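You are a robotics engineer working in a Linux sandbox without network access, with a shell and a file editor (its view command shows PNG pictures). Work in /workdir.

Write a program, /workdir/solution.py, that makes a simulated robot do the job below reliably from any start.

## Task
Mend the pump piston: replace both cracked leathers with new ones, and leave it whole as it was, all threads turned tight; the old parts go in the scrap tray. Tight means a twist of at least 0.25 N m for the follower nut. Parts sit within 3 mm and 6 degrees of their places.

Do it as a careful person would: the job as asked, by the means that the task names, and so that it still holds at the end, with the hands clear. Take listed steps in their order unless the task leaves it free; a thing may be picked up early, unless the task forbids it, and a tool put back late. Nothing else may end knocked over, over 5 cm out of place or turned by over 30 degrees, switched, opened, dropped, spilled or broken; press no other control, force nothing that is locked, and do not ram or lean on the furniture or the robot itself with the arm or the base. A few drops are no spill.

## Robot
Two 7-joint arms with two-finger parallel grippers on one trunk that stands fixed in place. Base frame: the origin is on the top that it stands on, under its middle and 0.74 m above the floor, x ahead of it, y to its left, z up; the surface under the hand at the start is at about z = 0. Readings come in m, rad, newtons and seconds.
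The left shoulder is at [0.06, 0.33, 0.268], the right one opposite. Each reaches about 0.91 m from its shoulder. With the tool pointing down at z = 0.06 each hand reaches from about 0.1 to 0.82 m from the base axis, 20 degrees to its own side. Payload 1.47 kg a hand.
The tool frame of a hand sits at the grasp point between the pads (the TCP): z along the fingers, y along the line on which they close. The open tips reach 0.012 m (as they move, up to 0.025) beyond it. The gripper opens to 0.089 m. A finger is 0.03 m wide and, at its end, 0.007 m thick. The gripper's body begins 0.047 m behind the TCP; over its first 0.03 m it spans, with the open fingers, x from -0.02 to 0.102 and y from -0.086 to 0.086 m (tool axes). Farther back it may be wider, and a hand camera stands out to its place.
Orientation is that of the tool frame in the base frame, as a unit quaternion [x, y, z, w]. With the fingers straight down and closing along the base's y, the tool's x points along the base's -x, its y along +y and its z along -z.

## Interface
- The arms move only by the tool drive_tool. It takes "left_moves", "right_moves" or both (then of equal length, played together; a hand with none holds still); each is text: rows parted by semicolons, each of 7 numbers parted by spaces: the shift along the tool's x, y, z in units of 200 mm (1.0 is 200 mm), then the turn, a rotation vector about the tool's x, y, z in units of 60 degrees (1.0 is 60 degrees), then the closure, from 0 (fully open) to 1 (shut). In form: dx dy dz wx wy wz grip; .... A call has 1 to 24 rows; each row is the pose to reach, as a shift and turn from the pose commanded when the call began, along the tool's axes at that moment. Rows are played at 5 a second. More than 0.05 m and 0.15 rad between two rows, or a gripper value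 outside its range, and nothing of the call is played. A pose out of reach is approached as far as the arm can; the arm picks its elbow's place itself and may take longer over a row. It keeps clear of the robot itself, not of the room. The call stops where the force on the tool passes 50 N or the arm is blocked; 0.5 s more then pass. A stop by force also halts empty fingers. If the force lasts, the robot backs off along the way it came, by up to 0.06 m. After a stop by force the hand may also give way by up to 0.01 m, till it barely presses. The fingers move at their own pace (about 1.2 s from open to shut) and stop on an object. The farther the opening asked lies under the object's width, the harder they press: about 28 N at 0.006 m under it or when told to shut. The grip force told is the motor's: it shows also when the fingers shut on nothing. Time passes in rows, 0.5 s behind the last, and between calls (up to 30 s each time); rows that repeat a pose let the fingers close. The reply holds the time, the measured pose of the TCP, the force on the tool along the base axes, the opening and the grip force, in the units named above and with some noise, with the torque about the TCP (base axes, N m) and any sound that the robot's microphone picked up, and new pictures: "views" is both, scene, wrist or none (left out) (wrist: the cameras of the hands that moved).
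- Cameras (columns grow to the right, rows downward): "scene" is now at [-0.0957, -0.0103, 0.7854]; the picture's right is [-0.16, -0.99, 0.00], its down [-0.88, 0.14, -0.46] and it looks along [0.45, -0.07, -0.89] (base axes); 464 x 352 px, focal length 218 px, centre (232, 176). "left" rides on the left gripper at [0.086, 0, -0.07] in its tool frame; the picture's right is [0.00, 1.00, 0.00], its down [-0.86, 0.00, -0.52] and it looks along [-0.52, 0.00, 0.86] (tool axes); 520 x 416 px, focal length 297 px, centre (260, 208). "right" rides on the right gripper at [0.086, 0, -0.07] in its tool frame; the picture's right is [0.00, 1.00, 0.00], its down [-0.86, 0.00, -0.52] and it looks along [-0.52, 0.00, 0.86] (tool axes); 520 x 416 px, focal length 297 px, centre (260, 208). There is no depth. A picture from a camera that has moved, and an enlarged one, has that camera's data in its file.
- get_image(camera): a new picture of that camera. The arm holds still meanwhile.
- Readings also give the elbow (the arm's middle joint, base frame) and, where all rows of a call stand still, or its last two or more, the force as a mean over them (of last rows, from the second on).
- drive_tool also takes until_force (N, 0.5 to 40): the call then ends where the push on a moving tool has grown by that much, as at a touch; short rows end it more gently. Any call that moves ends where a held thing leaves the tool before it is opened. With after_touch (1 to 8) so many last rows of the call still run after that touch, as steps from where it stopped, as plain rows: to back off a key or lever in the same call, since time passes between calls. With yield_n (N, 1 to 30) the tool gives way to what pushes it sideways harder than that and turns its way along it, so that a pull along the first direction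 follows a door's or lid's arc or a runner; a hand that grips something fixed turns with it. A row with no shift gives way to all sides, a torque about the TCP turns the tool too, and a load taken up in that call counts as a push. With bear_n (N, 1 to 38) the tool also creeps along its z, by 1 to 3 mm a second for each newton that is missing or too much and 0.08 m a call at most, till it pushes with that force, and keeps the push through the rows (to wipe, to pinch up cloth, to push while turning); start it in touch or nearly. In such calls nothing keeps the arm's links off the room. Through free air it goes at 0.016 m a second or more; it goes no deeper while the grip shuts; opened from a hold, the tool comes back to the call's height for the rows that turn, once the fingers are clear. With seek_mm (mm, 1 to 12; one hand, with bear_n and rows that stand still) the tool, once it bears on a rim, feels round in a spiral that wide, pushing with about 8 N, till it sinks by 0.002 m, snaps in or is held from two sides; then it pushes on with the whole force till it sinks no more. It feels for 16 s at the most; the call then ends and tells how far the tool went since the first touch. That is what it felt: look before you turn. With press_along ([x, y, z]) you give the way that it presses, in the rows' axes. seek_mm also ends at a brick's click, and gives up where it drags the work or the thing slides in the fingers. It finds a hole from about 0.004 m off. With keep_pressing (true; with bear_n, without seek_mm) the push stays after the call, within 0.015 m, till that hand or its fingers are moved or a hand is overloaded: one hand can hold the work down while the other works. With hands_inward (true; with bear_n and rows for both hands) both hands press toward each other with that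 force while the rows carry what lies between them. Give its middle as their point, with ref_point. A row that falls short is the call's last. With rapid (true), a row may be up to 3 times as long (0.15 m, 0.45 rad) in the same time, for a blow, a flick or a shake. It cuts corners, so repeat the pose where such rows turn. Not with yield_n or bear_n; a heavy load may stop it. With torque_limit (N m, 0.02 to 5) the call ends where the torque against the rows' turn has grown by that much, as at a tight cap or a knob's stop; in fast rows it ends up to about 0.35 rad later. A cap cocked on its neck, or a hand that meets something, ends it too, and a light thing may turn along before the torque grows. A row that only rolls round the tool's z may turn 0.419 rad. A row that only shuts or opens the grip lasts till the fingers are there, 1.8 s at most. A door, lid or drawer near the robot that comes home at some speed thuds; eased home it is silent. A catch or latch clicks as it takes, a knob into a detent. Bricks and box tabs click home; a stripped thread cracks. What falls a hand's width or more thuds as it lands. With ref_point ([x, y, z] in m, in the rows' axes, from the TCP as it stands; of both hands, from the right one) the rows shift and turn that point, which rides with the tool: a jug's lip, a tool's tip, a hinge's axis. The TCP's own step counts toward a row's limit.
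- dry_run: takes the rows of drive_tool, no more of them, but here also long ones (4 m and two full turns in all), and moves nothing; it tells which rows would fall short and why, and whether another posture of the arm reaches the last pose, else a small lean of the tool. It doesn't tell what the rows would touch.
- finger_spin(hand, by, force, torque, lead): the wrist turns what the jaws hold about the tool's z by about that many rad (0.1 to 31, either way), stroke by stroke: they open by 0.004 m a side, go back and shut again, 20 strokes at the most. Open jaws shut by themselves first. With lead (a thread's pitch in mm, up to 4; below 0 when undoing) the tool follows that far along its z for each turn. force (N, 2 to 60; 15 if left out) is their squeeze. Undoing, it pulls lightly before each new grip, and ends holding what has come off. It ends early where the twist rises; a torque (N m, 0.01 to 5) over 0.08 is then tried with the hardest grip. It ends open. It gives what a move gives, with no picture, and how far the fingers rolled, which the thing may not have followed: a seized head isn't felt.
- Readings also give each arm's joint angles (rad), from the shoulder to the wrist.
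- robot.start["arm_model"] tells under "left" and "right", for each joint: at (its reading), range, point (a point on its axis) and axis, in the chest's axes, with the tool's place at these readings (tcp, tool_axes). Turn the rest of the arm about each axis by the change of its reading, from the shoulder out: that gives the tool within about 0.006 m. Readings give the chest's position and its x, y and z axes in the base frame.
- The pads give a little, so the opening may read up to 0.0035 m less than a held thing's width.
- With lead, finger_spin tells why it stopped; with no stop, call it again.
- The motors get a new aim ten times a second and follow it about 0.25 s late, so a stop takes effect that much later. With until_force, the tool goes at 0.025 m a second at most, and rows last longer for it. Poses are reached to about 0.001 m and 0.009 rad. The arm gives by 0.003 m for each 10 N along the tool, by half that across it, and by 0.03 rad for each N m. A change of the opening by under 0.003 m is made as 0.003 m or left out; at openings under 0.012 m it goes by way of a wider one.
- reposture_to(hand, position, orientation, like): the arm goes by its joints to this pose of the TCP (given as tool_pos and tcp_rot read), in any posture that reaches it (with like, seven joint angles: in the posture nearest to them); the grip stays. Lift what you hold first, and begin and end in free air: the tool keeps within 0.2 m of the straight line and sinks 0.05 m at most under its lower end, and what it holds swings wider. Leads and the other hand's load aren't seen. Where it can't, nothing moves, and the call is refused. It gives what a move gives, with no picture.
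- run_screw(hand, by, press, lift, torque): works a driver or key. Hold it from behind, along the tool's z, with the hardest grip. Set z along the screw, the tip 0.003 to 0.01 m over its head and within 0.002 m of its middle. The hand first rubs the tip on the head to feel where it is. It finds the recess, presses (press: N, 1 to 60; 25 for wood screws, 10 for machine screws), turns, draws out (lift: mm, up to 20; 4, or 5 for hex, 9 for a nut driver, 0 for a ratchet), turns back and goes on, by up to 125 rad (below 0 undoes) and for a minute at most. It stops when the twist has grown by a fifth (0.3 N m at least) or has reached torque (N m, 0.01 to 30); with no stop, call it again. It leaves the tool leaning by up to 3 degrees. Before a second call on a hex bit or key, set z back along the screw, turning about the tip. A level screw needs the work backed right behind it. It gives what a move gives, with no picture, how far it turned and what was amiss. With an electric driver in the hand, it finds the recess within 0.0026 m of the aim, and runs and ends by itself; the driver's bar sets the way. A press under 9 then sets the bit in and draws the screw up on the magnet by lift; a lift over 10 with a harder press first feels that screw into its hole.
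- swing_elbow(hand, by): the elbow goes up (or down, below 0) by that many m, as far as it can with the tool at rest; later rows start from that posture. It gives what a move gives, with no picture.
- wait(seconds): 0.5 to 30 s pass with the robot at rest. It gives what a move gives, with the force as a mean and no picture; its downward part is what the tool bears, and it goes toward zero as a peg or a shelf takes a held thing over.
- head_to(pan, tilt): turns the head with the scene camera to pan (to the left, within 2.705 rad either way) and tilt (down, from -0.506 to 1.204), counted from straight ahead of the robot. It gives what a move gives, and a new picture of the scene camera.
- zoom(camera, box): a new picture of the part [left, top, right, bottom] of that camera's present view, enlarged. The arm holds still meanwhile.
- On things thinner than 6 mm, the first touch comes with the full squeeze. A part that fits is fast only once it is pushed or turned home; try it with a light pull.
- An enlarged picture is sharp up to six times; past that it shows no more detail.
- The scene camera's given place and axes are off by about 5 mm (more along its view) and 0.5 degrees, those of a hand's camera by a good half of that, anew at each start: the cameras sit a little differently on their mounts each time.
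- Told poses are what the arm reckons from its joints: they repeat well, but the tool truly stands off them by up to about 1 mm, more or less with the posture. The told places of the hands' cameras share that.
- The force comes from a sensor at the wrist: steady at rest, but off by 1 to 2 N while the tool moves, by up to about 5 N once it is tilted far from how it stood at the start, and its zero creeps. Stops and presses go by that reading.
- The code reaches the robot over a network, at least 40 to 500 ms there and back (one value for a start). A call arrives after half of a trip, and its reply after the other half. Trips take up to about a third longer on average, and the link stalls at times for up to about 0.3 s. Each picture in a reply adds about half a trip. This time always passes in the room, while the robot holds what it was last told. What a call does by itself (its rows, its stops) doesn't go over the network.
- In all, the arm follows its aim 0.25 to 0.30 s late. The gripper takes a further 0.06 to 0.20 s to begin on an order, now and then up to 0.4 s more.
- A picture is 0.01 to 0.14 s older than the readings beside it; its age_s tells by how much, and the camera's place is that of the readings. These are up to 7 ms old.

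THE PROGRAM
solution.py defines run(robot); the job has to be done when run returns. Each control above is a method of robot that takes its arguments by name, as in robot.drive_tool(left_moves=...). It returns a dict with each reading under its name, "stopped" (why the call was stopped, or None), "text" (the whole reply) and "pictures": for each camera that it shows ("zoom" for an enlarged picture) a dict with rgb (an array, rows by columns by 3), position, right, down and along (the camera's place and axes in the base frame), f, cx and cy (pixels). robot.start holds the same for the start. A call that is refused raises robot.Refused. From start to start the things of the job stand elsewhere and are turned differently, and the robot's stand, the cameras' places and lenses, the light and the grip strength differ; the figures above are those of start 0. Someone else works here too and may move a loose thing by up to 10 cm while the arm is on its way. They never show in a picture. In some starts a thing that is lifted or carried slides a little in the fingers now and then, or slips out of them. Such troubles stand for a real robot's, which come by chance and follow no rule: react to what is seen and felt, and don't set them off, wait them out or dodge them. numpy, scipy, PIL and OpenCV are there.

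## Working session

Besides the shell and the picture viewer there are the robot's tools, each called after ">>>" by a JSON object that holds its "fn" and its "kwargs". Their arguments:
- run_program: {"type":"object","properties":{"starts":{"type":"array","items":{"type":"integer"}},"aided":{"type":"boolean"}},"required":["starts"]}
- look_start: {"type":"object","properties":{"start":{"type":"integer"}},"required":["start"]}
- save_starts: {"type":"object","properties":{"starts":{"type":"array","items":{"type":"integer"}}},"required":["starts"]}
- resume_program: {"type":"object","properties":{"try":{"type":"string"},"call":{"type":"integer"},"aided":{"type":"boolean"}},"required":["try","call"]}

Start 0 reads:
clock: 0.0
left_tool_pos: [0.389, 0.0462, 0.3074]
left_tcp_rot: [0.0, 1.0, 0.0, 0.0]
left_contact_force: [0.0, 0.0, 0.0]
left_ft_torque: [0.0, 0.0, 0.0]
left_finger_gap: 0.0889
left_grip_force: 0.1
left_joint angles: [0.614, -0.154, 0.091, 1.979, 0.014, 1.316, -2.442]
left_elbow: [0.0631, 0.3219, 0.5661]
right_tool_pos: [0.3734, -0.2735, 0.3668]
right_tcp_rot: [0.0, 1.0, 0.0, 0.0]
right_contact_force: [0.0, 0.0, 0.0]
right_ft_torque: [0.0, 0.0, 0.0]
right_finger_gap: 0.0889
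right_grip_force: 0.0
right_joint angles: [1.442, -0.887, -0.73, 2.087, -0.553, 1.763, -2.33]
right_elbow: [0.0691, -0.5353, 0.4841]
chest position: [0.0001, -0.0001, 0.2679]
chest axes: [[1.0, -0.0002, 0.0], [0.0002, 1.0, 0.0], [0.0, 0.0, 1.0]]
head pan, tilt: [-0.159, 1.094]
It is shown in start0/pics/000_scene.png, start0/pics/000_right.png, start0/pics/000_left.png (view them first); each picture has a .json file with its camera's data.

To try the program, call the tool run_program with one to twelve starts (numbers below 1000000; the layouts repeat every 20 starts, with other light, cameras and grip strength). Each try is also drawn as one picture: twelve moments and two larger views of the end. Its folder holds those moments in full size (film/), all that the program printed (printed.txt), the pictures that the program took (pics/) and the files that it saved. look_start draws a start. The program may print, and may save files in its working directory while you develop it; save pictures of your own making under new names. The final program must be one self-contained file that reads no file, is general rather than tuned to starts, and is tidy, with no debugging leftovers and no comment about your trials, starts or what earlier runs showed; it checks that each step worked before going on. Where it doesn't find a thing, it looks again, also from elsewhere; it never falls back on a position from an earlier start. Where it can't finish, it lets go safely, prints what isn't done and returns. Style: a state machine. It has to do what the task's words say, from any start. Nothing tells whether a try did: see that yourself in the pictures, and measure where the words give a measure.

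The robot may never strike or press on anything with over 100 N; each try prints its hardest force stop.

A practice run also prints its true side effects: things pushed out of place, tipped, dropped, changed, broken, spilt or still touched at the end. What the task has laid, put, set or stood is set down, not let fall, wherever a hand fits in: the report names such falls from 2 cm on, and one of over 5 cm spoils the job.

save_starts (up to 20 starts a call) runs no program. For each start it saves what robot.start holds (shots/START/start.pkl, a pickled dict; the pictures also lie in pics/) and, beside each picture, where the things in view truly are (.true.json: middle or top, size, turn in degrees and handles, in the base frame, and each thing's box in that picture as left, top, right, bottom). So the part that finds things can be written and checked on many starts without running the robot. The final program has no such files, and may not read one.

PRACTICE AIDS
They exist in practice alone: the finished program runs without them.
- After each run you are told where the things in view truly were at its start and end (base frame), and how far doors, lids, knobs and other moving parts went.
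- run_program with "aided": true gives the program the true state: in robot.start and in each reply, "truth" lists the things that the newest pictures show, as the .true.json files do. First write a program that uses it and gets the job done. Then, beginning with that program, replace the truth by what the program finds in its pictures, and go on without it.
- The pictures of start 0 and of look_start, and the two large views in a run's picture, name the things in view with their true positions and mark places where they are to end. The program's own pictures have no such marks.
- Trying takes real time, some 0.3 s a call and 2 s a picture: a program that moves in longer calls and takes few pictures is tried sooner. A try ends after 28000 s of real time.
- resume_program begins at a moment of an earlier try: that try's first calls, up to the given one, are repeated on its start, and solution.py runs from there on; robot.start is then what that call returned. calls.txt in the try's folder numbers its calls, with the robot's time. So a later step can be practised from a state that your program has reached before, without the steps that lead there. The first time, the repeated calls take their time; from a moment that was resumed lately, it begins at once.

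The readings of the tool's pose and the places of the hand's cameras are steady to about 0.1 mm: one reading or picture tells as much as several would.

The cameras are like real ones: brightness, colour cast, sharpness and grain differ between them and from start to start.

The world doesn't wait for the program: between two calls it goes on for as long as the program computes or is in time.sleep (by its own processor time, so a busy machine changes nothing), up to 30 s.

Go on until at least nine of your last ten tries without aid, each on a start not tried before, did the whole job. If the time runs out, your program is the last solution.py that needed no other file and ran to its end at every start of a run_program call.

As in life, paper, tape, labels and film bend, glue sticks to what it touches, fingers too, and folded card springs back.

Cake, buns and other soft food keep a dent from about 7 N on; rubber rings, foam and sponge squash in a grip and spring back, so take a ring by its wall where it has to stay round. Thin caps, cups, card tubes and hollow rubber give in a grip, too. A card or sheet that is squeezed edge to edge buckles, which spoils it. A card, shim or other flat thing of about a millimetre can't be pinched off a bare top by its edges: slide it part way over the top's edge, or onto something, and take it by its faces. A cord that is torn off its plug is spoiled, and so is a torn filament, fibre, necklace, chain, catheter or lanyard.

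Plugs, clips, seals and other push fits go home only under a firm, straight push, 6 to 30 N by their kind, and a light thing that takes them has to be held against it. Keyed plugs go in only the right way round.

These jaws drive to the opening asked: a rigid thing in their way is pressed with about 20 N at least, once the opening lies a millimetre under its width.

```bash
cd /workdir; ls -laR . | head -50; for f in start0/pics/*.json; do echo $f; cat $f; echo; done; nproc; free -g; python3 --version
```

```text
.:
total 16
drwxr-xr-x  4 agent agent 4096 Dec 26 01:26 .
drwxr-xr-x 22 root  root  4096 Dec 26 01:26 ..
drwxr-xr-x  2 agent agent 4096 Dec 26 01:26 pics
drwxr-xr-x  3 agent agent 4096 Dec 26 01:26 start0

./pics:
total 8
drwxr-xr-x 2 agent agent 4096 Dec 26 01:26 .
drwxr-xr-x 4 agent agent 4096 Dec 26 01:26 ..

./start0:
total 12
drwxr-xr-x 3 agent agent 4096 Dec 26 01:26 .
drwxr-xr-x 4 agent agent 4096 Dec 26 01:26 ..
drwxr-xr-x 2 agent agent 4096 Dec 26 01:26 pics

./start0/pics:
total 860
drwxr-xr-x 2 agent agent   4096 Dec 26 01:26 .
drwxr-xr-x 3 agent agent   4096 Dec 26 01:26 ..
-rw-r--r-- 1 agent agent    196 Jan  1  1970 000_left.json
-rw-r--r-- 1 agent agent 286559 Jan  1  1970 000_left.png
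-rw-r--r-- 1 agent agent    194 Jan  1  1970 000_right.json
-rw-r--r-- 1 agent agent 297156 Jan  1  1970 000_right.png
-rw-r--r-- 1 agent agent    201 Jan  1  1970 000_scene.json
-rw-r--r-- 1 agent agent 272502 Jan  1  1970 000_scene.png
start0/pics/000_left.json
{"position": [0.3027, 0.0463, 0.3778], "right": [-0.0013, 1.0, -0.0002], "down": [0.8561, 0.0013, 0.5168], "along": [0.5168, 0.0006, -0.8561], "f": 297.4, "cx": 260.0, "cy": 208.0, "age_s": 0.033}
start0/pics/000_right.json
{"position": [0.2873, -0.2725, 0.4364], "right": [-0.0018, 1.0, 0.0002], "down": [0.8564, 0.0015, 0.5162], "along": [0.5162, 0.001, -0.8564], "f": 297.4, "cx": 260.0, "cy": 208.0, "age_s": 0.03}
start0/pics/000_scene.json
{"position": [-0.0957, -0.0103, 0.7854], "right": [-0.1578, -0.9875, 0.0], "down": [-0.8772, 0.1402, -0.4592], "along": [0.4535, -0.0725, -0.8883], "f": 218.0, "cx": 232.0, "cy": 176.0, "age_s": 0.053}
2
               total        used        free      shared  buff/cache   available
Mem:               3           0           3           0           0           3
Swap:              0           0           0
Python 3.13.15
```

View /workdir/start0/pics/000_scene.png

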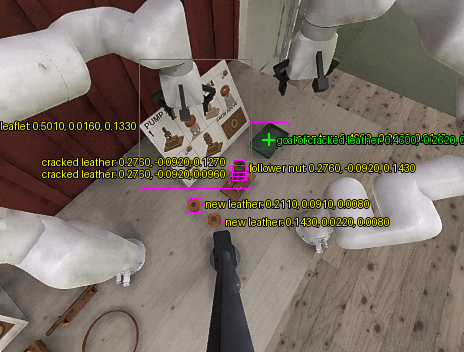

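View /workdir/start0/pics/000_right.png

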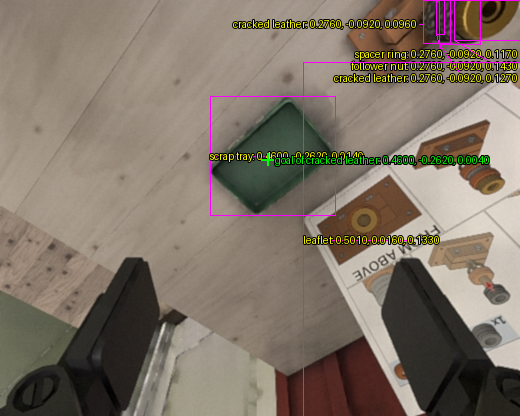

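View /workdir/start0/pics/000_left.png

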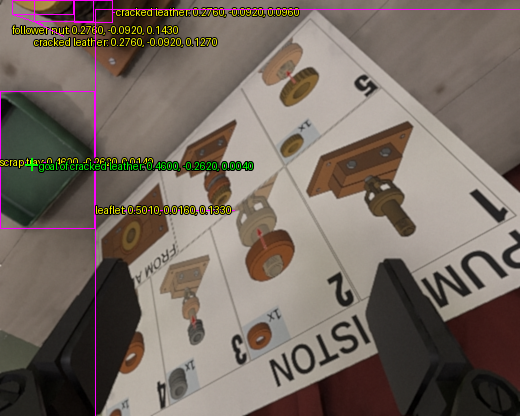

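>>> {"fn": "save_starts", "kwargs": {"starts": [0,1,2,3,4,5,6,7,8,9,10,11,12,13,14,15,16,17,18,19]}}

```text
shots/0: start.pkl, pics/000_scene.true.json, pics/000_right.true.json, pics/000_left.true.json
shots/1: start.pkl, pics/000_scene.true.json, pics/000_right.true.json, pics/000_left.true.json
shots/2: start.pkl, pics/000_scene.true.json, pics/000_right.true.json, pics/000_left.true.json
shots/3: start.pkl, pics/000_scene.true.json, pics/000_right.true.json, pics/000_left.true.json
shots/4: start.pkl, pics/000_scene.true.json, pics/000_right.true.json, pics/000_left.true.json
shots/5: start.pkl, pics/000_scene.true.json, pics/000_right.true.json, pics/000_left.true.json
shots/6: start.pkl, pics/000_scene.true.json, pics/000_right.true.json, pics/000_left.true.json
shots/7: start.pkl, pics/000_scene.true.json, pics/000_right.true.json, pics/000_left.true.json
shots/8: start.pkl, pics/000_scene.true.json, pics/000_right.true.json, pics/000_left.true.json
shots/9: start.pkl, pics/000_scene.true.json, pics/000_right.true.json, pics/000_left.true.json
shots/10: start.pkl, pics/000_scene.true.json, pics/000_right.true.json, pics/000_left.true.json
shots/11: start.pkl, pics/000_scene.true.json, pics/000_right.true.json, pics/000_left.true.json
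shots/12: start.pkl, pics/000_scene.true.json, pics/000_right.true.json, pics/000_left.true.json
shots/13: start.pkl, pics/000_scene.true.json, pics/000_right.true.json, pics/000_left.true.json
shots/14: start.pkl, pics/000_scene.true.json, pics/000_right.true.json, pics/000_left.true.json
shots/15: start.pkl, pics/000_scene.true.json, pics/000_right.true.json, pics/000_left.true.json
shots/16: start.pkl, pics/000_scene.true.json, pics/000_right.true.json, pics/000_left.true.json
shots/17: start.pkl, pics/000_scene.true.json, pics/000_right.true.json, pics/000_left.true.json
shots/18: start.pkl, pics/000_scene.true.json, pics/000_right.true.json, pics/000_left.true.json
shots/19: start.pkl, pics/000_scene.true.json, pics/000_right.true.json, pics/000_left.true.json
```

>>> {"fn": "look_start", "kwargs": {"start": 1}}

```text
clock: 0.0
left_tool_pos: [0.387, 0.0612, 0.3391]
left_tcp_rot: [0.0, 1.0, 0.0, 0.001]
left_contact_force: [0.0, 0.0, 0.0]
left_ft_torque: [0.0, 0.0, 0.0]
left_finger_gap: 0.0887
left_grip_force: 0.0
left_joint angles: [0.756, -0.19, -0.059, 1.925, -0.012, 1.405, -2.443]
left_elbow: [0.0589, 0.3348, 0.5661]
right_tool_pos: [0.3402, -0.3141, 0.3796]
right_tcp_rot: [0.0, 1.0, 0.0, -0.001]
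right_contact_force: [0.0, 0.0, 0.0]
right_ft_torque: [0.0, 0.0, 0.0]
right_finger_gap: 0.0887
right_grip_force: 0.1
right_joint angles: [1.185, -0.913, -0.6, 2.131, -0.475, 1.801, -2.471]
right_elbow: [0.01, -0.531, 0.4822]
chest position: [0.0, -0.0001, 0.2681]
chest axes: [[1.0, 0.0, 0.0], [0.0, 1.0, 0.0], [0.0, 0.0, 1.0]]
head pan, tilt: [-0.382, 1.089]
pictures: runs/002_start1/pics/000_scene.png, runs/002_start1/pics/000_right.png, runs/002_start1/pics/000_left.png
```

```bash
cd /workdir; ls -R shots/0; for f in shots/0/pics/*.true.json; do echo $f; cat $f; echo; done; python3 -c "
import pickle
d=pickle.load(open('shots/0/start.pkl','rb'))
for k,v in d.items():
    if k=='pictures':
        for c,p in v.items(): print(c,{a:(b.shape if a=='rgb' else b) for a,b in p.items()})
    else: print(k,repr(v))
"; pip list 2>/dev/null
```

```text
shots/0:
pics
start.pkl

shots/0/pics:
000_left.json
000_left.png
000_left.true.json
000_right.json
000_right.png
000_right.true.json
000_scene.json
000_scene.png
000_scene.true.json
shots/0/pics/000_left.true.json
{"time_s": 0.0, "things": [{"name": "spacer ring", "centre": [0.276, -0.092, 0.117], "size": [0.043, 0.043, 0.027], "yaw": -45.0, "tilt": 0, "foot_top_z": [0.104, 0.131]}, {"name": "new leather", "centre": [0.211, 0.091, 0.008], "size": [0.051, 0.051, 0.016], "yaw": -125.0, "tilt": 0, "foot_top_z": [0.0, 0.016]}, {"name": "new leather", "centre": [0.143, 0.022, 0.008], "size": [0.051, 0.051, 0.016], "yaw": 151.0, "tilt": 0, "foot_top_z": [0.0, 0.016]}, {"name": "follower nut", "centre": [0.276, -0.092, 0.143], "size": [0.042, 0.042, 0.016], "yaw": -45.0, "tilt": 0, "foot_top_z": [0.135, 0.151], "box": [12, 0, 73, 14]}, {"name": "cracked leather", "centre": [0.276, -0.092, 0.096], "size": [0.051, 0.051, 0.016], "yaw": -45.0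, "tilt": 0, "foot_top_z": [0.088, 0.104], "box": [74, 0, 112, 22]}, {"name": "cracked leather", "centre": [0.276, -0.092, 0.127], "size": [0.051, 0.051, 0.016], "yaw": -45.0, "tilt": 0, "foot_top_z": [0.119, 0.135], "box": [34, 0, 93, 21]}, {"name": "scrap tray", "top": [0.46, -0.262, 0.004], "size": [0.154, 0.104], "yaw": -48.0}, {"name": "leaflet", "centre": [0.501, 0.016, 0.133], "size": [0.42, 0.193, 0.265], "yaw": -47.0, "tilt": 0, "foot_top_z": [0.0, 0.265], "box": [95, 9, 520, 416]}, {"name": "scrap tray", "centre": [0.46, -0.262, 0.014], "size": [0.16, 0.11, 0.028], "yaw": -48.0, "tilt": 0, "foot_top_z": [0.0, 0.028], "box": [0, 91, 94, 228]}]}
shots/0/pics/000_right.true.json
{"time_s": 0.0, "things": [{"name": "spacer ring", "centre": [0.276, -0.092, 0.117], "size": [0.043, 0.043, 0.027], "yaw": -45.0, "tilt": 0, "foot_top_z": [0.104, 0.131], "box": [436, 0, 444, 34]}, {"name": "new leather", "centre": [0.211, 0.091, 0.008], "size": [0.051, 0.051, 0.016], "yaw": -125.0, "tilt": 0, "foot_top_z": [0.0, 0.016]}, {"name": "new leather", "centre": [0.143, 0.022, 0.008], "size": [0.051, 0.051, 0.016], "yaw": 151.0, "tilt": 0, "foot_top_z": [0.0, 0.016]}, {"name": "follower nut", "centre": [0.276, -0.092, 0.143], "size": [0.042, 0.042, 0.016], "yaw": -45.0, "tilt": 0, "foot_top_z": [0.135, 0.151], "box": [454, 0, 520, 40]}, {"name": "cracked leather", "centre": [0.276, -0.092, 0.096], "size": [0.051, 0.051, 0.016], "yaw": -45.0, "tilt": 0, "foot_top_z": [0.088, 0.104], "box": [423, 0, 450, 43]}, {"name": "cracked leather", "centre": [0.276, -0.092, 0.127], "size": [0.051, 0.051, 0.016], "yaw": -45.0, "tilt": 0, "foot_top_z": [0.119, 0.135], "box": [439, 0, 480, 44]}, {"name": "scrap tray", "top": [0.46, -0.262, 0.004], "size": [0.154, 0.104], "yaw": -48.0}, {"name":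 "leaflet", "centre": [0.501, 0.016, 0.133], "size": [0.42, 0.193, 0.265], "yaw": -47.0, "tilt": 0, "foot_top_z": [0.0, 0.265], "box": [303, 62, 520, 416]}, {"name": "scrap tray", "centre": [0.46, -0.262, 0.014], "size": [0.16, 0.11, 0.028], "yaw": -48.0, "tilt": 0, "foot_top_z": [0.0, 0.028], "box": [210, 96, 335, 215]}]}
shots/0/pics/000_scene.true.json
{"time_s": 0.0, "things": [{"name": "spacer ring", "centre": [0.276, -0.092, 0.117], "size": [0.043, 0.043, 0.027], "yaw": -45.0, "tilt": 0, "foot_top_z": [0.104, 0.131]}, {"name": "new leather", "centre": [0.211, 0.091, 0.008], "size": [0.051, 0.051, 0.016], "yaw": -125.0, "tilt": 0, "foot_top_z": [0.0, 0.016], "box": [187, 198, 201, 212]}, {"name": "new leather", "centre": [0.143, 0.022, 0.008], "size": [0.051, 0.051, 0.016], "yaw": 151.0, "tilt": 0, "foot_top_z": [0.0, 0.016], "box": [207, 213, 221, 227]}, {"name": "follower nut", "centre": [0.276, -0.092, 0.143], "size": [0.042, 0.042, 0.016], "yaw": -45.0, "tilt": 0, "foot_top_z": [0.135, 0.151], "box": [233, 160, 245, 172]}, {"name": "cracked leather", "centre": [0.276, -0.092, 0.096], "size": [0.051, 0.051, 0.016], "yaw": -45.0, "tilt": 0, "foot_top_z": [0.088, 0.104], "box": [232, 172, 246, 180]}, {"name": "cracked leather", "centre": [0.276, -0.092, 0.127], "size": [0.051, 0.051, 0.016], "yaw": -45.0, "tilt": 0, "foot_top_z": [0.119, 0.135], "box": [232, 165, 246, 176]}, {"name": "scrap tray", "top": [0.46, -0.262, 0.004], "size": [0.154, 0.104], "yaw": -48.0}, {"name": "leaflet", "centre": [0.501, 0.016, 0.133], "size": [0.42, 0.193, 0.265], "yaw": -47.0, "tilt": 0, "foot_top_z": [0.0, 0.265], "box": [139, 59, 251, 188]}, {"name": "scrap tray", "centre": [0.46, -0.262, 0.014], "size": [0.16, 0.11, 0.028], "yaw": -48.0, "tilt": 0, "foot_top_z": [0.0, 0.028], "box":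 [249, 122, 289, 159]}]}
stopped None
text 'clock: 0.0\nleft_tool_pos: [0.389, 0.0462, 0.3074]\nleft_tcp_rot: [0.0, 1.0, 0.0, 0.0]\nleft_contact_force: [0.0, 0.0, 0.0]\nleft_ft_torque: [0.0, 0.0, 0.0]\nleft_finger_gap: 0.0889\nleft_grip_force: 0.1\nleft_joint angles: [0.614, -0.154, 0.091, 1.979, 0.014, 1.316, -2.442]\nleft_elbow: [0.0631, 0.3219, 0.5661]\nright_tool_pos: [0.3734, -0.2735, 0.3668]\nright_tcp_rot: [0.0, 1.0, 0.0, 0.0]\nright_contact_force: [0.0, 0.0, 0.0]\nright_ft_torque: [0.0, 0.0, 0.0]\nright_finger_gap: 0.0889\nright_grip_force: 0.0\nright_joint angles: [1.442, -0.887, -0.73, 2.087, -0.553, 1.763, -2.33]\nright_elbow: [0.0691, -0.5353, 0.4841]\nchest position: [0.0001, -0.0001, 0.2679]\nchest axes: [[1.0, -0.0002, 0.0], [0.0002, 1.0, 0.0], [0.0, 0.0, 1.0]]\nhead pan, tilt: [-0.159, 1.094]'
clock 0.0
left_tool_pos [0.389, 0.0462, 0.3074]
left_tcp_rot [0.0, 1.0, 0.0, 0.0]
left_contact_force [0.0, 0.0, 0.0]
left_ft_torque [0.0, 0.0, 0.0]
left_finger_gap 0.0889
left_grip_force 0.1
left_joint angles [0.614, -0.154, 0.091, 1.979, 0.014, 1.316, -2.442]
left_elbow [0.0631, 0.3219, 0.5661]
right_tool_pos [0.3734, -0.2735, 0.3668]
right_tcp_rot [0.0, 1.0, 0.0, 0.0]
right_contact_force [0.0, 0.0, 0.0]
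right_ft_torque [0.0, 0.0, 0.0]
right_finger_gap 0.0889
right_grip_force 0.0
right_joint angles [1.442, -0.887, -0.73, 2.087, -0.553, 1.763, -2.33]
right_elbow [0.0691, -0.5353, 0.4841]
chest position [0.0001, -0.0001, 0.2679]
chest axes [[1.0, -0.0002, 0.0], [0.0002, 1.0, 0.0], [0.0, 0.0, 1.0]]
head pan, tilt [-0.159, 1.094]
scene {'position': array([-0.0957, -0.0103,  0.7854]), 'right': array([-0.1578, -0.9875,  0.    ]), 'down': array([-0.8772,  0.1402, -0.4592]), 'along': array([ 0.4535, -0.0725, -0.8883]), 'f': 218.0, 'cx': 232.0, 'cy': 176.0, 'age_s': 0.053, 'rgb': (352, 464, 3)}
right {'position': array([ 0.2873, -0.2725,  0.4364]), 'right': array([-1.8e-03,  1.0e+00,  2.0e-04]), 'down': array([0.8564, 0.0015, 0.5162]), 'along': array([ 0.5162,  0.001 , -0.8564]), 'f': 297.4, 'cx': 260.0, 'cy': 208.0, 'age_s': 0.03, 'rgb': (416, 520, 3)}
left {'position': array([0.3027, 0.0463, 0.3778]), 'right': array([-1.3e-03,  1.0e+00, -2.0e-04]), 'down': array([0.8561, 0.0013, 0.5168]), 'along': array([ 5.168e-01,  6.000e-04, -8.561e-01]), 'f': 297.4, 'cx': 260.0, 'cy': 208.0, 'age_s': 0.033, 'rgb': (416, 520, 3)}
arm_model {'left': {'at': [0.61383, -0.15359, 0.09023, 1.97851, 0.01431, 1.3158, -2.44206], 'range': [[-3.05433, 3.05433], [-2.02458, 2.05949], [-3.05433, 3.05433], [-0.05236, 3.15905], [-3.05433, 3.05433], [-1.65806, 3.10669], [-3.05433, 3.05433]], 'point': [[0.06, 0.33, 0.0], [0.06, 0.33, 0.0], [0.0234, 0.3558, 0.2896], [0.0629, 0.3222, 0.2976], [0.3308, 0.0954, 0.2863], [0.3308, 0.0954, 0.2863], [0.3889, 0.0465, 0.1893]], 'axis': [[0.0, 0.0, -1.0], [0.576, 0.8175, 0.0], [0.125, -0.0881, -0.9882], [0.6464, 0.7629, 0.0138], [-0.7406, 0.623, 0.252], [0.6437, 0.7653, -0.0001], [-0.0001, 0.0003, 1.0]], 'slides': [False, False, False, False, False, False, False], 'tcp':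 [0.3889, 0.0464, 0.0395], 'tool_axes': [[-1.0, -0.0002, -0.0001], [-0.0002, 1.0, -0.0003], [0.0001, -0.0003, -1.0]]}, 'right': {'at': [1.44217, -0.88575, -0.72885, 2.08672, -0.55275, 1.76278, -2.33071], 'range': [[-3.05433, 3.05433], [-2.02458, 2.05949], [-3.05433, 3.05433], [-0.05236, 3.15905], [-3.05433, 3.05433], [-1.65806, 3.10669], [-3.05433, 3.05433]], 'point': [[0.06, -0.33, 0.0], [0.06, -0.33, 0.0], [0.0309, -0.555, 0.1854], [0.0688, -0.5349, 0.2157], [0.3212, -0.3283, 0.3457], [0.3212, -0.3283, 0.3457], [0.3735, -0.2732, 0.2486]], 'axis': [[0.0, 0.0, 1.0], [-0.9917, 0.1282, 0.0], [-0.0993, -0.768, 0.6327], [-0.6857, 0.5136, 0.5158], [0.6762, 0.7117, 0.1904], [-0.725, 0.6887, 0.0003], [-0.0006, -0.0001, -1.0]], 'slides': [False, False, False, False, False, False, False], 'tcp': [0.3734, -0.2733, 0.0988], 'tool_axes': [[-1.0, -0.0002, 0.0006], [-0.0002, 1.0, -0.0001], [-0.0006, -0.0001, -1.0]]}}
```

View /workdir/runs/002_start1/pics/000_scene.png

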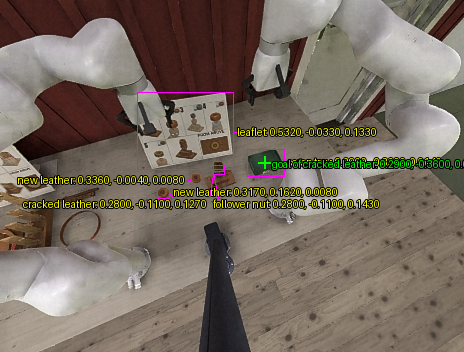

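```bash
cd /workdir; cat > tab.py <<'E'
import json,pickle,numpy as np
from PIL import Image
ims=[]
for s in range(20):
    t=json.load(open(f'shots/{s}/pics/000_scene.true.json'))['things']
    d=pickle.load(open(f'shots/{s}/start.pkl','rb'))
    print(s,d['left_tool_pos'],d['right_tool_pos'],d['head pan, tilt'],d['scene']['position'] if 'scene' in d else d['pictures']['scene']['position'],d['chest position'])
    for x in t:
        if 'centre' in x: print('   ',x['name'],x['centre'],x['size'],x['yaw'],x['foot_top_z'],'box' in x)
E
python3 tab.py; python3 - <<'E'
from PIL import Image
import pickle
for k in range(2):
  W=Image.new('RGB',(464*4,352*3))
  for i in range(12):
    s=k*12+i
    if s>=20: break
    W.paste(Image.open(f'/workdir/shots/{s}/pics/000_scene.png'),(464*(i%4),352*(i//4)))
  W.save(f'/workdir/pics/all{k}.png')
E
```

```text
0 [0.389, 0.0462, 0.3074] [0.3734, -0.2735, 0.3668] [-0.159, 1.094] [-0.0957 -0.0103  0.7854] [0.0001, -0.0001, 0.2679]
    spacer ring [0.276, -0.092, 0.117] [0.043, 0.043, 0.027] -45.0 [0.104, 0.131] False
    new leather [0.211, 0.091, 0.008] [0.051, 0.051, 0.016] -125.0 [0.0, 0.016] True
    new leather [0.143, 0.022, 0.008] [0.051, 0.051, 0.016] 151.0 [0.0, 0.016] True
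    follower nut [0.276, -0.092, 0.143] [0.042, 0.042, 0.016] -45.0 [0.135, 0.151] True
    cracked leather [0.276, -0.092, 0.096] [0.051, 0.051, 0.016] -45.0 [0.088, 0.104] True
    cracked leather [0.276, -0.092, 0.127] [0.051, 0.051, 0.016] -45.0 [0.119, 0.135] True
    leaflet [0.501, 0.016, 0.133] [0.42, 0.193, 0.265] -47.0 [0.0, 0.265] True
    scrap tray [0.46, -0.262, 0.014] [0.16, 0.11, 0.028] -48.0 [0.0, 0.028] True
1 [0.387, 0.0612, 0.3391] [0.3402, -0.3141, 0.3796] [-0.382, 1.089] [-0.0992 -0.0244  0.7857] [0.0, -0.0001, 0.2681]
    spacer ring [0.28, -0.11, 0.117] [0.043, 0.043, 0.027] -90.0 [0.104, 0.131] False
    new leather [0.317, 0.162, 0.008] [0.051, 0.051, 0.016] 152.0 [0.0, 0.016] True
    new leather [0.336, -0.004, 0.008] [0.051, 0.051, 0.016] 84.0 [0.0, 0.016] True
    follower nut [0.28, -0.11, 0.143] [0.042, 0.042, 0.016] -90.0 [0.135, 0.151] True
    cracked leather [0.28, -0.11, 0.096] [0.051, 0.051, 0.016] -90.0 [0.088, 0.104] False
    cracked leather [0.28, -0.11, 0.127] [0.051, 0.051, 0.016] -90.0 [0.119, 0.135] True
    leaflet [0.532, -0.033, 0.133] [0.42, 0.193, 0.265] -99.0 [0.0, 0.265] True
    scrap tray [0.29, -0.36, 0.014] [0.16, 0.11, 0.028] -93.0 [0.0, 0.028] True
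2 [0.3186, 0.0395, 0.3915] [0.3304, -0.2106, 0.3714] [-0.26, 1.124] [-0.0991 -0.0162  0.7834] [-0.0001, -0.0001, 0.268]
    new leather [0.21, 0.155, 0.008] [0.051, 0.051, 0.016] -79.0 [0.0, 0.016] True
    new leather [0.334, 0.134, 0.008] [0.051, 0.051, 0.016] 43.0 [0.0, 0.016] True
    follower nut [0.28, -0.11, 0.143] [0.042, 0.042, 0.016] -90.0 [0.135, 0.151] True
    cracked leather [0.28, -0.11, 0.096] [0.051, 0.051, 0.016] -90.0 [0.088, 0.104] True
    cracked leather [0.28, -0.11, 0.127] [0.051, 0.051, 0.016] -90.0 [0.119, 0.135] True
    leaflet [0.523, 0.014, 0.133] [0.42, 0.193, 0.265] -87.0 [0.0, 0.265] True
    scrap tray [0.29, -0.36, 0.014] [0.16, 0.11, 0.028] -93.0 [0.0, 0.028] True
3 [0.3783, 0.1011, 0.3561] [0.4211, -0.2707, 0.3876] [-0.335, 1.094] [-0.0984 -0.0213  0.7854] [-0.0, -0.0001, 0.2679]
    spacer ring [0.276, -0.092, 0.117] [0.043, 0.043, 0.027] -45.0 [0.104, 0.131] False
    new leather [0.191, 0.091, 0.008] [0.051, 0.051, 0.016] -48.0 [0.0, 0.016] True
    new leather [0.277, 0.014, 0.008] [0.051, 0.051, 0.016] 145.0 [0.0, 0.016] True
    follower nut [0.276, -0.092, 0.143] [0.042, 0.042, 0.016] -45.0 [0.135, 0.151] True
    cracked leather [0.276, -0.092, 0.096] [0.051, 0.051, 0.016] -45.0 [0.088, 0.104] True
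    cracked leather [0.276, -0.092, 0.127] [0.051, 0.051, 0.016] -45.0 [0.119, 0.135] True
    leaflet [0.501, 0.043, 0.133] [0.42, 0.193, 0.265] -40.0 [0.0, 0.265] True
    scrap tray [0.46, -0.262, 0.014] [0.16, 0.11, 0.028] -48.0 [0.0, 0.028] True
4 [0.3185, 0.0355, 0.3872] [0.2873, -0.267, 0.4223] [-0.272, 1.122] [-0.0993 -0.017   0.7835] [-0.0001, -0.0002, 0.2679]
    new leather [0.221, 0.025, 0.008] [0.051, 0.051, 0.016] 76.0 [0.0, 0.016] True
    new leather [0.228, 0.216, 0.008] [0.051, 0.051, 0.016] -147.0 [0.0, 0.016] True
    follower nut [0.28, -0.11, 0.143] [0.042, 0.042, 0.016] -90.0 [0.135, 0.151] True
    cracked leather [0.28, -0.11, 0.096] [0.051, 0.051, 0.016] -90.0 [0.088, 0.104] True
    cracked leather [0.28, -0.11, 0.127] [0.051, 0.051, 0.016] -90.0 [0.119, 0.135] True
    leaflet [0.548, -0.047, 0.133] [0.42, 0.193, 0.265] -103.0 [0.0, 0.265] True
    scrap tray [0.29, -0.36, 0.014] [0.16, 0.11, 0.028] -93.0 [0.0, 0.028] True
5 [0.46, 0.0483, 0.3398] [0.3153, -0.2321, 0.3787] [-0.258, 1.122] [-0.099  -0.0161  0.7835] [0.0, 0.0001, 0.2679]
    new leather [0.196, 0.059, 0.008] [0.051, 0.051, 0.016] -108.0 [0.0, 0.016] True
    new leather [0.329, 0.059, 0.008] [0.051, 0.051, 0.016] -116.0 [0.0, 0.016] True
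    follower nut [0.28, -0.11, 0.143] [0.042, 0.042, 0.016] -90.0 [0.135, 0.151] True
    cracked leather [0.28, -0.11, 0.096] [0.051, 0.051, 0.016] -90.0 [0.088, 0.104] True
    cracked leather [0.28, -0.11, 0.127] [0.051, 0.051, 0.016] -90.0 [0.119, 0.135] True
    leaflet [0.592, -0.067, 0.133] [0.42, 0.193, 0.265] -92.0 [0.0, 0.265] True
    scrap tray [0.29, -0.36, 0.014] [0.16, 0.11, 0.028] -93.0 [0.0, 0.028] True
6 [0.3433, 0.3108, 0.4106] [0.4627, 0.0004, 0.354] [0.197, 1.086] [-0.0955  0.0129  0.7859] [-0.0, 0.0, 0.268]
    spacer ring [0.332, 0.149, 0.117] [0.043, 0.043, 0.027] -135.0 [0.104, 0.131] False
    new leather [0.265, 0.078, 0.008] [0.051, 0.051, 0.016] -149.0 [0.0, 0.016] True
    new leather [0.436, 0.227, 0.008] [0.051, 0.051, 0.016] 92.0 [0.0, 0.016] True
    follower nut [0.332, 0.149, 0.143] [0.042, 0.042, 0.016] -135.0 [0.135, 0.151] True
    cracked leather [0.332, 0.149, 0.096] [0.051, 0.051, 0.016] -135.0 [0.088, 0.104] True
    cracked leather [0.332, 0.149, 0.127] [0.051, 0.051, 0.016] -135.0 [0.119, 0.135] True
    leaflet [0.583, 0.033, 0.133] [0.42, 0.193, 0.265] -129.0 [0.0, 0.265] True
7 [0.3906, -0.0258, 0.4252] [0.3364, -0.3181, 0.3814] [-0.611, 1.133] [-0.1089 -0.0359  0.7829] [-0.0001, -0.0001, 0.2682]
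    spacer ring [0.28, -0.11, 0.117] [0.043, 0.043, 0.027] -90.0 [0.104, 0.131] False
    new leather [0.327, 0.094, 0.008] [0.051, 0.051, 0.016] 120.0 [0.0, 0.016] True
    new leather [0.167, -0.073, 0.008] [0.051, 0.051, 0.016] -7.0 [0.0, 0.016] True
    follower nut [0.28, -0.11, 0.143] [0.042, 0.042, 0.016] -90.0 [0.135, 0.151] True
    cracked leather [0.28, -0.11, 0.096] [0.051, 0.051, 0.016] -90.0 [0.088, 0.104] True
    cracked leather [0.28, -0.11, 0.127] [0.051, 0.051, 0.016] -90.0 [0.119, 0.135] True
    leaflet [0.515, -0.208, 0.133] [0.42, 0.193, 0.265] -90.0 [0.0, 0.265] True
    scrap tray [0.29, -0.36, 0.014] [0.16, 0.11, 0.028] -93.0 [0.0, 0.028] True
8 [0.3808, 0.0909, 0.405] [0.3415, -0.3124, 0.3684] [-0.241, 1.108] [-0.0976 -0.0153  0.7845] [0.0, 0.0001, 0.2679]
    spacer ring [0.23, -0.06, 0.117] [0.043, 0.043, 0.027] -90.0 [0.104, 0.131] False
    new leather [0.322, -0.042, 0.008] [0.051, 0.051, 0.016] -12.0 [0.0, 0.016] True
    new leather [0.338, 0.138, 0.008] [0.051, 0.051, 0.016] 86.0 [0.0, 0.016] True
    follower nut [0.23, -0.06, 0.143] [0.042, 0.042, 0.016] -90.0 [0.135, 0.151] True
    cracked leather [0.23, -0.06, 0.096] [0.051, 0.051, 0.016] -90.0 [0.088, 0.104] True
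    cracked leather [0.23, -0.06, 0.127] [0.051, 0.051, 0.016] -90.0 [0.119, 0.135] True
    leaflet [0.511, 0.006, 0.133] [0.42, 0.193, 0.265] -85.0 [0.0, 0.265] True
    scrap tray [0.24, -0.31, 0.014] [0.16, 0.11, 0.028] -93.0 [0.0, 0.028] True
9 [0.3693, 0.1305, 0.4372] [0.3406, -0.193, 0.4016] [-0.152, 1.105] [-0.0963 -0.0097  0.7847] [0.0, -0.0002, 0.2679]
    new leather [0.317, 0.104, 0.008] [0.051, 0.051, 0.016] -11.0 [0.0, 0.016] True
    new leather [0.218, 0.19, 0.008] [0.051, 0.051, 0.016] -93.0 [0.0, 0.016] True
    follower nut [0.23, -0.06, 0.143] [0.042, 0.042, 0.016] -90.0 [0.135, 0.151] True
    cracked leather [0.23, -0.06, 0.096] [0.051, 0.051, 0.016] -90.0 [0.088, 0.104] True
    cracked leather [0.23, -0.06, 0.127] [0.051, 0.051, 0.016] -90.0 [0.119, 0.135] True
    leaflet [0.556, -0.083, 0.133] [0.42, 0.193, 0.265] -84.0 [0.0, 0.265] True
    scrap tray [0.24, -0.31, 0.014] [0.16, 0.11, 0.028] -93.0 [0.0, 0.028] True
10 [0.3704, 0.1253, 0.4243] [0.3513, -0.1729, 0.3513] [-0.197, 1.117] [-0.0977 -0.0124  0.7839] [-0.0, 0.0001, 0.268]
    new leather [0.289, 0.272, 0.008] [0.051, 0.051, 0.016] -67.0 [0.0, 0.016] True
    new leather [0.342, 0.006, 0.008] [0.051, 0.051, 0.016] -139.0 [0.0, 0.016] True
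    follower nut [0.23, -0.06, 0.143] [0.042, 0.042, 0.016] -90.0 [0.135, 0.151] True
    cracked leather [0.23, -0.06, 0.096] [0.051, 0.051, 0.016] -90.0 [0.088, 0.104] True
    cracked leather [0.23, -0.06, 0.127] [0.051, 0.051, 0.016] -90.0 [0.119, 0.135] True
    leaflet [0.528, -0.131, 0.133] [0.42, 0.193, 0.265] -97.0 [0.0, 0.265] True
    scrap tray [0.24, -0.31, 0.014] [0.16, 0.11, 0.028] -93.0 [0.0, 0.028] True
11 [0.3832, 0.0807, 0.4015] [0.3422, -0.1901, 0.372] [-0.162, 1.162] [-0.1006 -0.0097  0.7811] [0.0002, -0.0001, 0.268]
    new leather [0.317, 0.088, 0.008] [0.051, 0.051, 0.016] -166.0 [0.0, 0.016] True
    new leather [0.171, 0.143, 0.008] [0.051, 0.051, 0.016] -66.0 [0.0, 0.016] True
    follower nut [0.23, -0.06, 0.143] [0.042, 0.042, 0.016] -90.0 [0.135, 0.151] True
    cracked leather [0.23, -0.06, 0.096] [0.051, 0.051, 0.016] -90.0 [0.088, 0.104] True
    cracked leather [0.23, -0.06, 0.127] [0.051, 0.051, 0.016] -90.0 [0.119, 0.135] True
    leaflet [0.534, -0.078, 0.133] [0.42, 0.193, 0.265] -81.0 [0.0, 0.265] True
    scrap tray [0.24, -0.31, 0.014] [0.16, 0.11, 0.028] -93.0 [0.0, 0.028] True
12 [0.46, 0.0532, 0.3427] [0.3267, -0.3284, 0.3702] [-0.225, 1.122] [-0.0985 -0.0142  0.7835] [-0.0, 0.0001, 0.2679]
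    new leather [0.341, -0.115, 0.008] [0.051, 0.051, 0.016] -136.0 [0.0, 0.016] True
    new leather [0.186, 0.091, 0.008] [0.051, 0.051, 0.016] -129.0 [0.0, 0.016] True
    follower nut [0.23, -0.06, 0.143] [0.042, 0.042, 0.016] -90.0 [0.135, 0.151] True
    cracked leather [0.23, -0.06, 0.096] [0.051, 0.051, 0.016] -90.0 [0.088, 0.104] True
    cracked leather [0.23, -0.06, 0.127] [0.051, 0.051, 0.016] -90.0 [0.119, 0.135] True
    leaflet [0.531, -0.015, 0.133] [0.42, 0.193, 0.265] -92.0 [0.0, 0.265] True
    scrap tray [0.24, -0.31, 0.014] [0.16, 0.11, 0.028] -93.0 [0.0, 0.028] True
13 [0.3176, 0.0419, 0.3815] [0.4125, -0.2771, 0.4216] [-0.422, 1.119] [-0.1022 -0.0261  0.7838] [-0.0001, -0.0, 0.2681]
    new leather [0.194, 0.067, 0.008] [0.051, 0.051, 0.016] 133.0 [0.0, 0.016] True
    new leather [0.323, 0.074, 0.008] [0.051, 0.051, 0.016] 3.0 [0.0, 0.016] True
    follower nut [0.23, -0.06, 0.143] [0.042, 0.042, 0.016] -90.0 [0.135, 0.151] True
    cracked leather [0.23, -0.06, 0.096] [0.051, 0.051, 0.016] -90.0 [0.088, 0.104] True
    cracked leather [0.23, -0.06, 0.127] [0.051, 0.051, 0.016] -90.0 [0.119, 0.135] True
    leaflet [0.544, -0.174, 0.133] [0.42, 0.193, 0.265] -78.0 [0.0, 0.265] True
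14 [0.4614, 0.027, 0.3679] [0.3155, -0.232, 0.4188] [-0.234, 1.145] [-0.1002 -0.0142  0.7822] [0.0002, 0.0001, 0.2679]
    new leather [0.11, -0.002, 0.008] [0.051, 0.051, 0.016] -5.0 [0.0, 0.016] True
    new leather [0.266, 0.233, 0.008] [0.051, 0.051, 0.016] 69.0 [0.0, 0.016] True
    follower nut [0.28, -0.11, 0.143] [0.042, 0.042, 0.016] -90.0 [0.135, 0.151] True
    cracked leather [0.28, -0.11, 0.096] [0.051, 0.051, 0.016] -90.0 [0.088, 0.104] True
    cracked leather [0.28, -0.11, 0.127] [0.051, 0.051, 0.016] -90.0 [0.119, 0.135] True
    leaflet [0.554, -0.045, 0.133] [0.42, 0.193, 0.265] -95.0 [0.0, 0.265] True
    scrap tray [0.29, -0.36, 0.014] [0.16, 0.11, 0.028] -93.0 [0.0, 0.028] True
15 [0.3737, 0.1166, 0.3724] [0.3247, -0.2195, 0.4368] [-0.302, 1.11] [-0.0988 -0.019   0.7844] [0.0001, 0.0, 0.2681]
    new leather [0.207, 0.112, 0.008] [0.051, 0.051, 0.016] -54.0 [0.0, 0.016] True
    new leather [0.107, 0.134, 0.008] [0.051, 0.051, 0.016] -77.0 [0.0, 0.016] True
    follower nut [0.23, -0.06, 0.143] [0.042, 0.042, 0.016] -90.0 [0.135, 0.151] True
    cracked leather [0.23, -0.06, 0.096] [0.051, 0.051, 0.016] -90.0 [0.088, 0.104] True
    cracked leather [0.23, -0.06, 0.127] [0.051, 0.051, 0.016] -90.0 [0.119, 0.135] True
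    leaflet [0.491, -0.163, 0.133] [0.42, 0.193, 0.265] -109.0 [0.0, 0.265] True
    scrap tray [0.24, -0.31, 0.014] [0.16, 0.11, 0.028] -93.0 [0.0, 0.028] True
16 [0.3853, 0.069, 0.333] [0.3566, -0.2952, 0.3873] [-0.298, 1.192] [-0.1048 -0.017   0.7793] [0.0, -0.0, 0.2681]
    new leather [0.104, 0.02, 0.008] [0.051, 0.051, 0.016] -72.0 [0.0, 0.016] True
    new leather [0.348, 0.127, 0.008] [0.051, 0.051, 0.016] 141.0 [0.0, 0.016] True
    follower nut [0.23, -0.06, 0.143] [0.042, 0.042, 0.016] -90.0 [0.135, 0.151] True
    cracked leather [0.23, -0.06, 0.096] [0.051, 0.051, 0.016] -90.0 [0.088, 0.104] True
    cracked leather [0.23, -0.06, 0.127] [0.051, 0.051, 0.016] -90.0 [0.119, 0.135] True
    leaflet [0.519, -0.011, 0.133] [0.42, 0.193, 0.265] -87.0 [0.0, 0.265] True
    scrap tray [0.24, -0.31, 0.014] [0.16, 0.11, 0.028] -93.0 [0.0, 0.028] True
17 [0.367, 0.4218, 0.3891] [0.3889, 0.0469, 0.3606] [-0.059, 1.243] [-0.1063 -0.0031  0.7765] [0.0001, -0.0001, 0.268]
    new leather [0.072, 0.189, 0.008] [0.051, 0.051, 0.016] 151.0 [0.0, 0.016] True
    new leather [0.27, 0.202, 0.008] [0.051, 0.051, 0.016] 142.0 [0.0, 0.016] True
    follower nut [0.18, 0.09, 0.143] [0.042, 0.042, 0.016] -90.0 [0.135, 0.151] True
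    cracked leather [0.18, 0.09, 0.096] [0.051, 0.051, 0.016] -90.0 [0.088, 0.104] True
    cracked leather [0.18, 0.09, 0.127] [0.051, 0.051, 0.016] -90.0 [0.119, 0.135] True
    leaflet [0.506, -0.041, 0.133] [0.42, 0.193, 0.265] -85.0 [0.0, 0.265] True
18 [0.456, -0.0791, 0.3651] [0.357, -0.5031, 0.3832] [-0.415, 1.161] [-0.1049 -0.0243  0.7812] [0.0001, 0.0, 0.2681]
    new leather [0.107, 0.033, 0.008] [0.051, 0.051, 0.016] -26.0 [0.0, 0.016] True
    new leather [0.312, 0.0, 0.008] [0.051, 0.051, 0.016] -159.0 [0.0, 0.016] True
    follower nut [0.28, -0.21, 0.143] [0.042, 0.042, 0.016] -90.0 [0.135, 0.151] True
    cracked leather [0.28, -0.21, 0.096] [0.051, 0.051, 0.016] -90.0 [0.088, 0.104] True
    cracked leather [0.28, -0.21, 0.127] [0.051, 0.051, 0.016] -90.0 [0.119, 0.135] True
    leaflet [0.472, -0.266, 0.133] [0.42, 0.193, 0.265] -89.0 [0.0, 0.265] True
    scrap tray [0.29, -0.46, 0.014] [0.16, 0.11, 0.028] -93.0 [0.0, 0.028] False
19 [0.3886, 0.0495, 0.3073] [0.302, -0.2502, 0.4105] [-0.14, 1.077] [-0.0943 -0.0092  0.7865] [-0.0, -0.0001, 0.268]
    spacer ring [0.28, -0.11, 0.117] [0.043, 0.043, 0.027] -90.0 [0.104, 0.131] False
    new leather [0.377, -0.017, 0.008] [0.051, 0.051, 0.016] -101.0 [0.0, 0.016] True
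    new leather [0.365, 0.218, 0.008] [0.051, 0.051, 0.016] 167.0 [0.0, 0.016] True
    follower nut [0.28, -0.11, 0.143] [0.042, 0.042, 0.016] -90.0 [0.135, 0.151] True
    cracked leather [0.28, -0.11, 0.096] [0.051, 0.051, 0.016] -90.0 [0.088, 0.104] True
    cracked leather [0.28, -0.11, 0.127] [0.051, 0.051, 0.016] -90.0 [0.119, 0.135] True
    leaflet [0.54, -0.019, 0.133] [0.42, 0.193, 0.265] -87.0 [0.0, 0.265] True
    scrap tray [0.29, -0.36, 0.014] [0.16, 0.11, 0.028] -93.0 [0.0, 0.028] True
```

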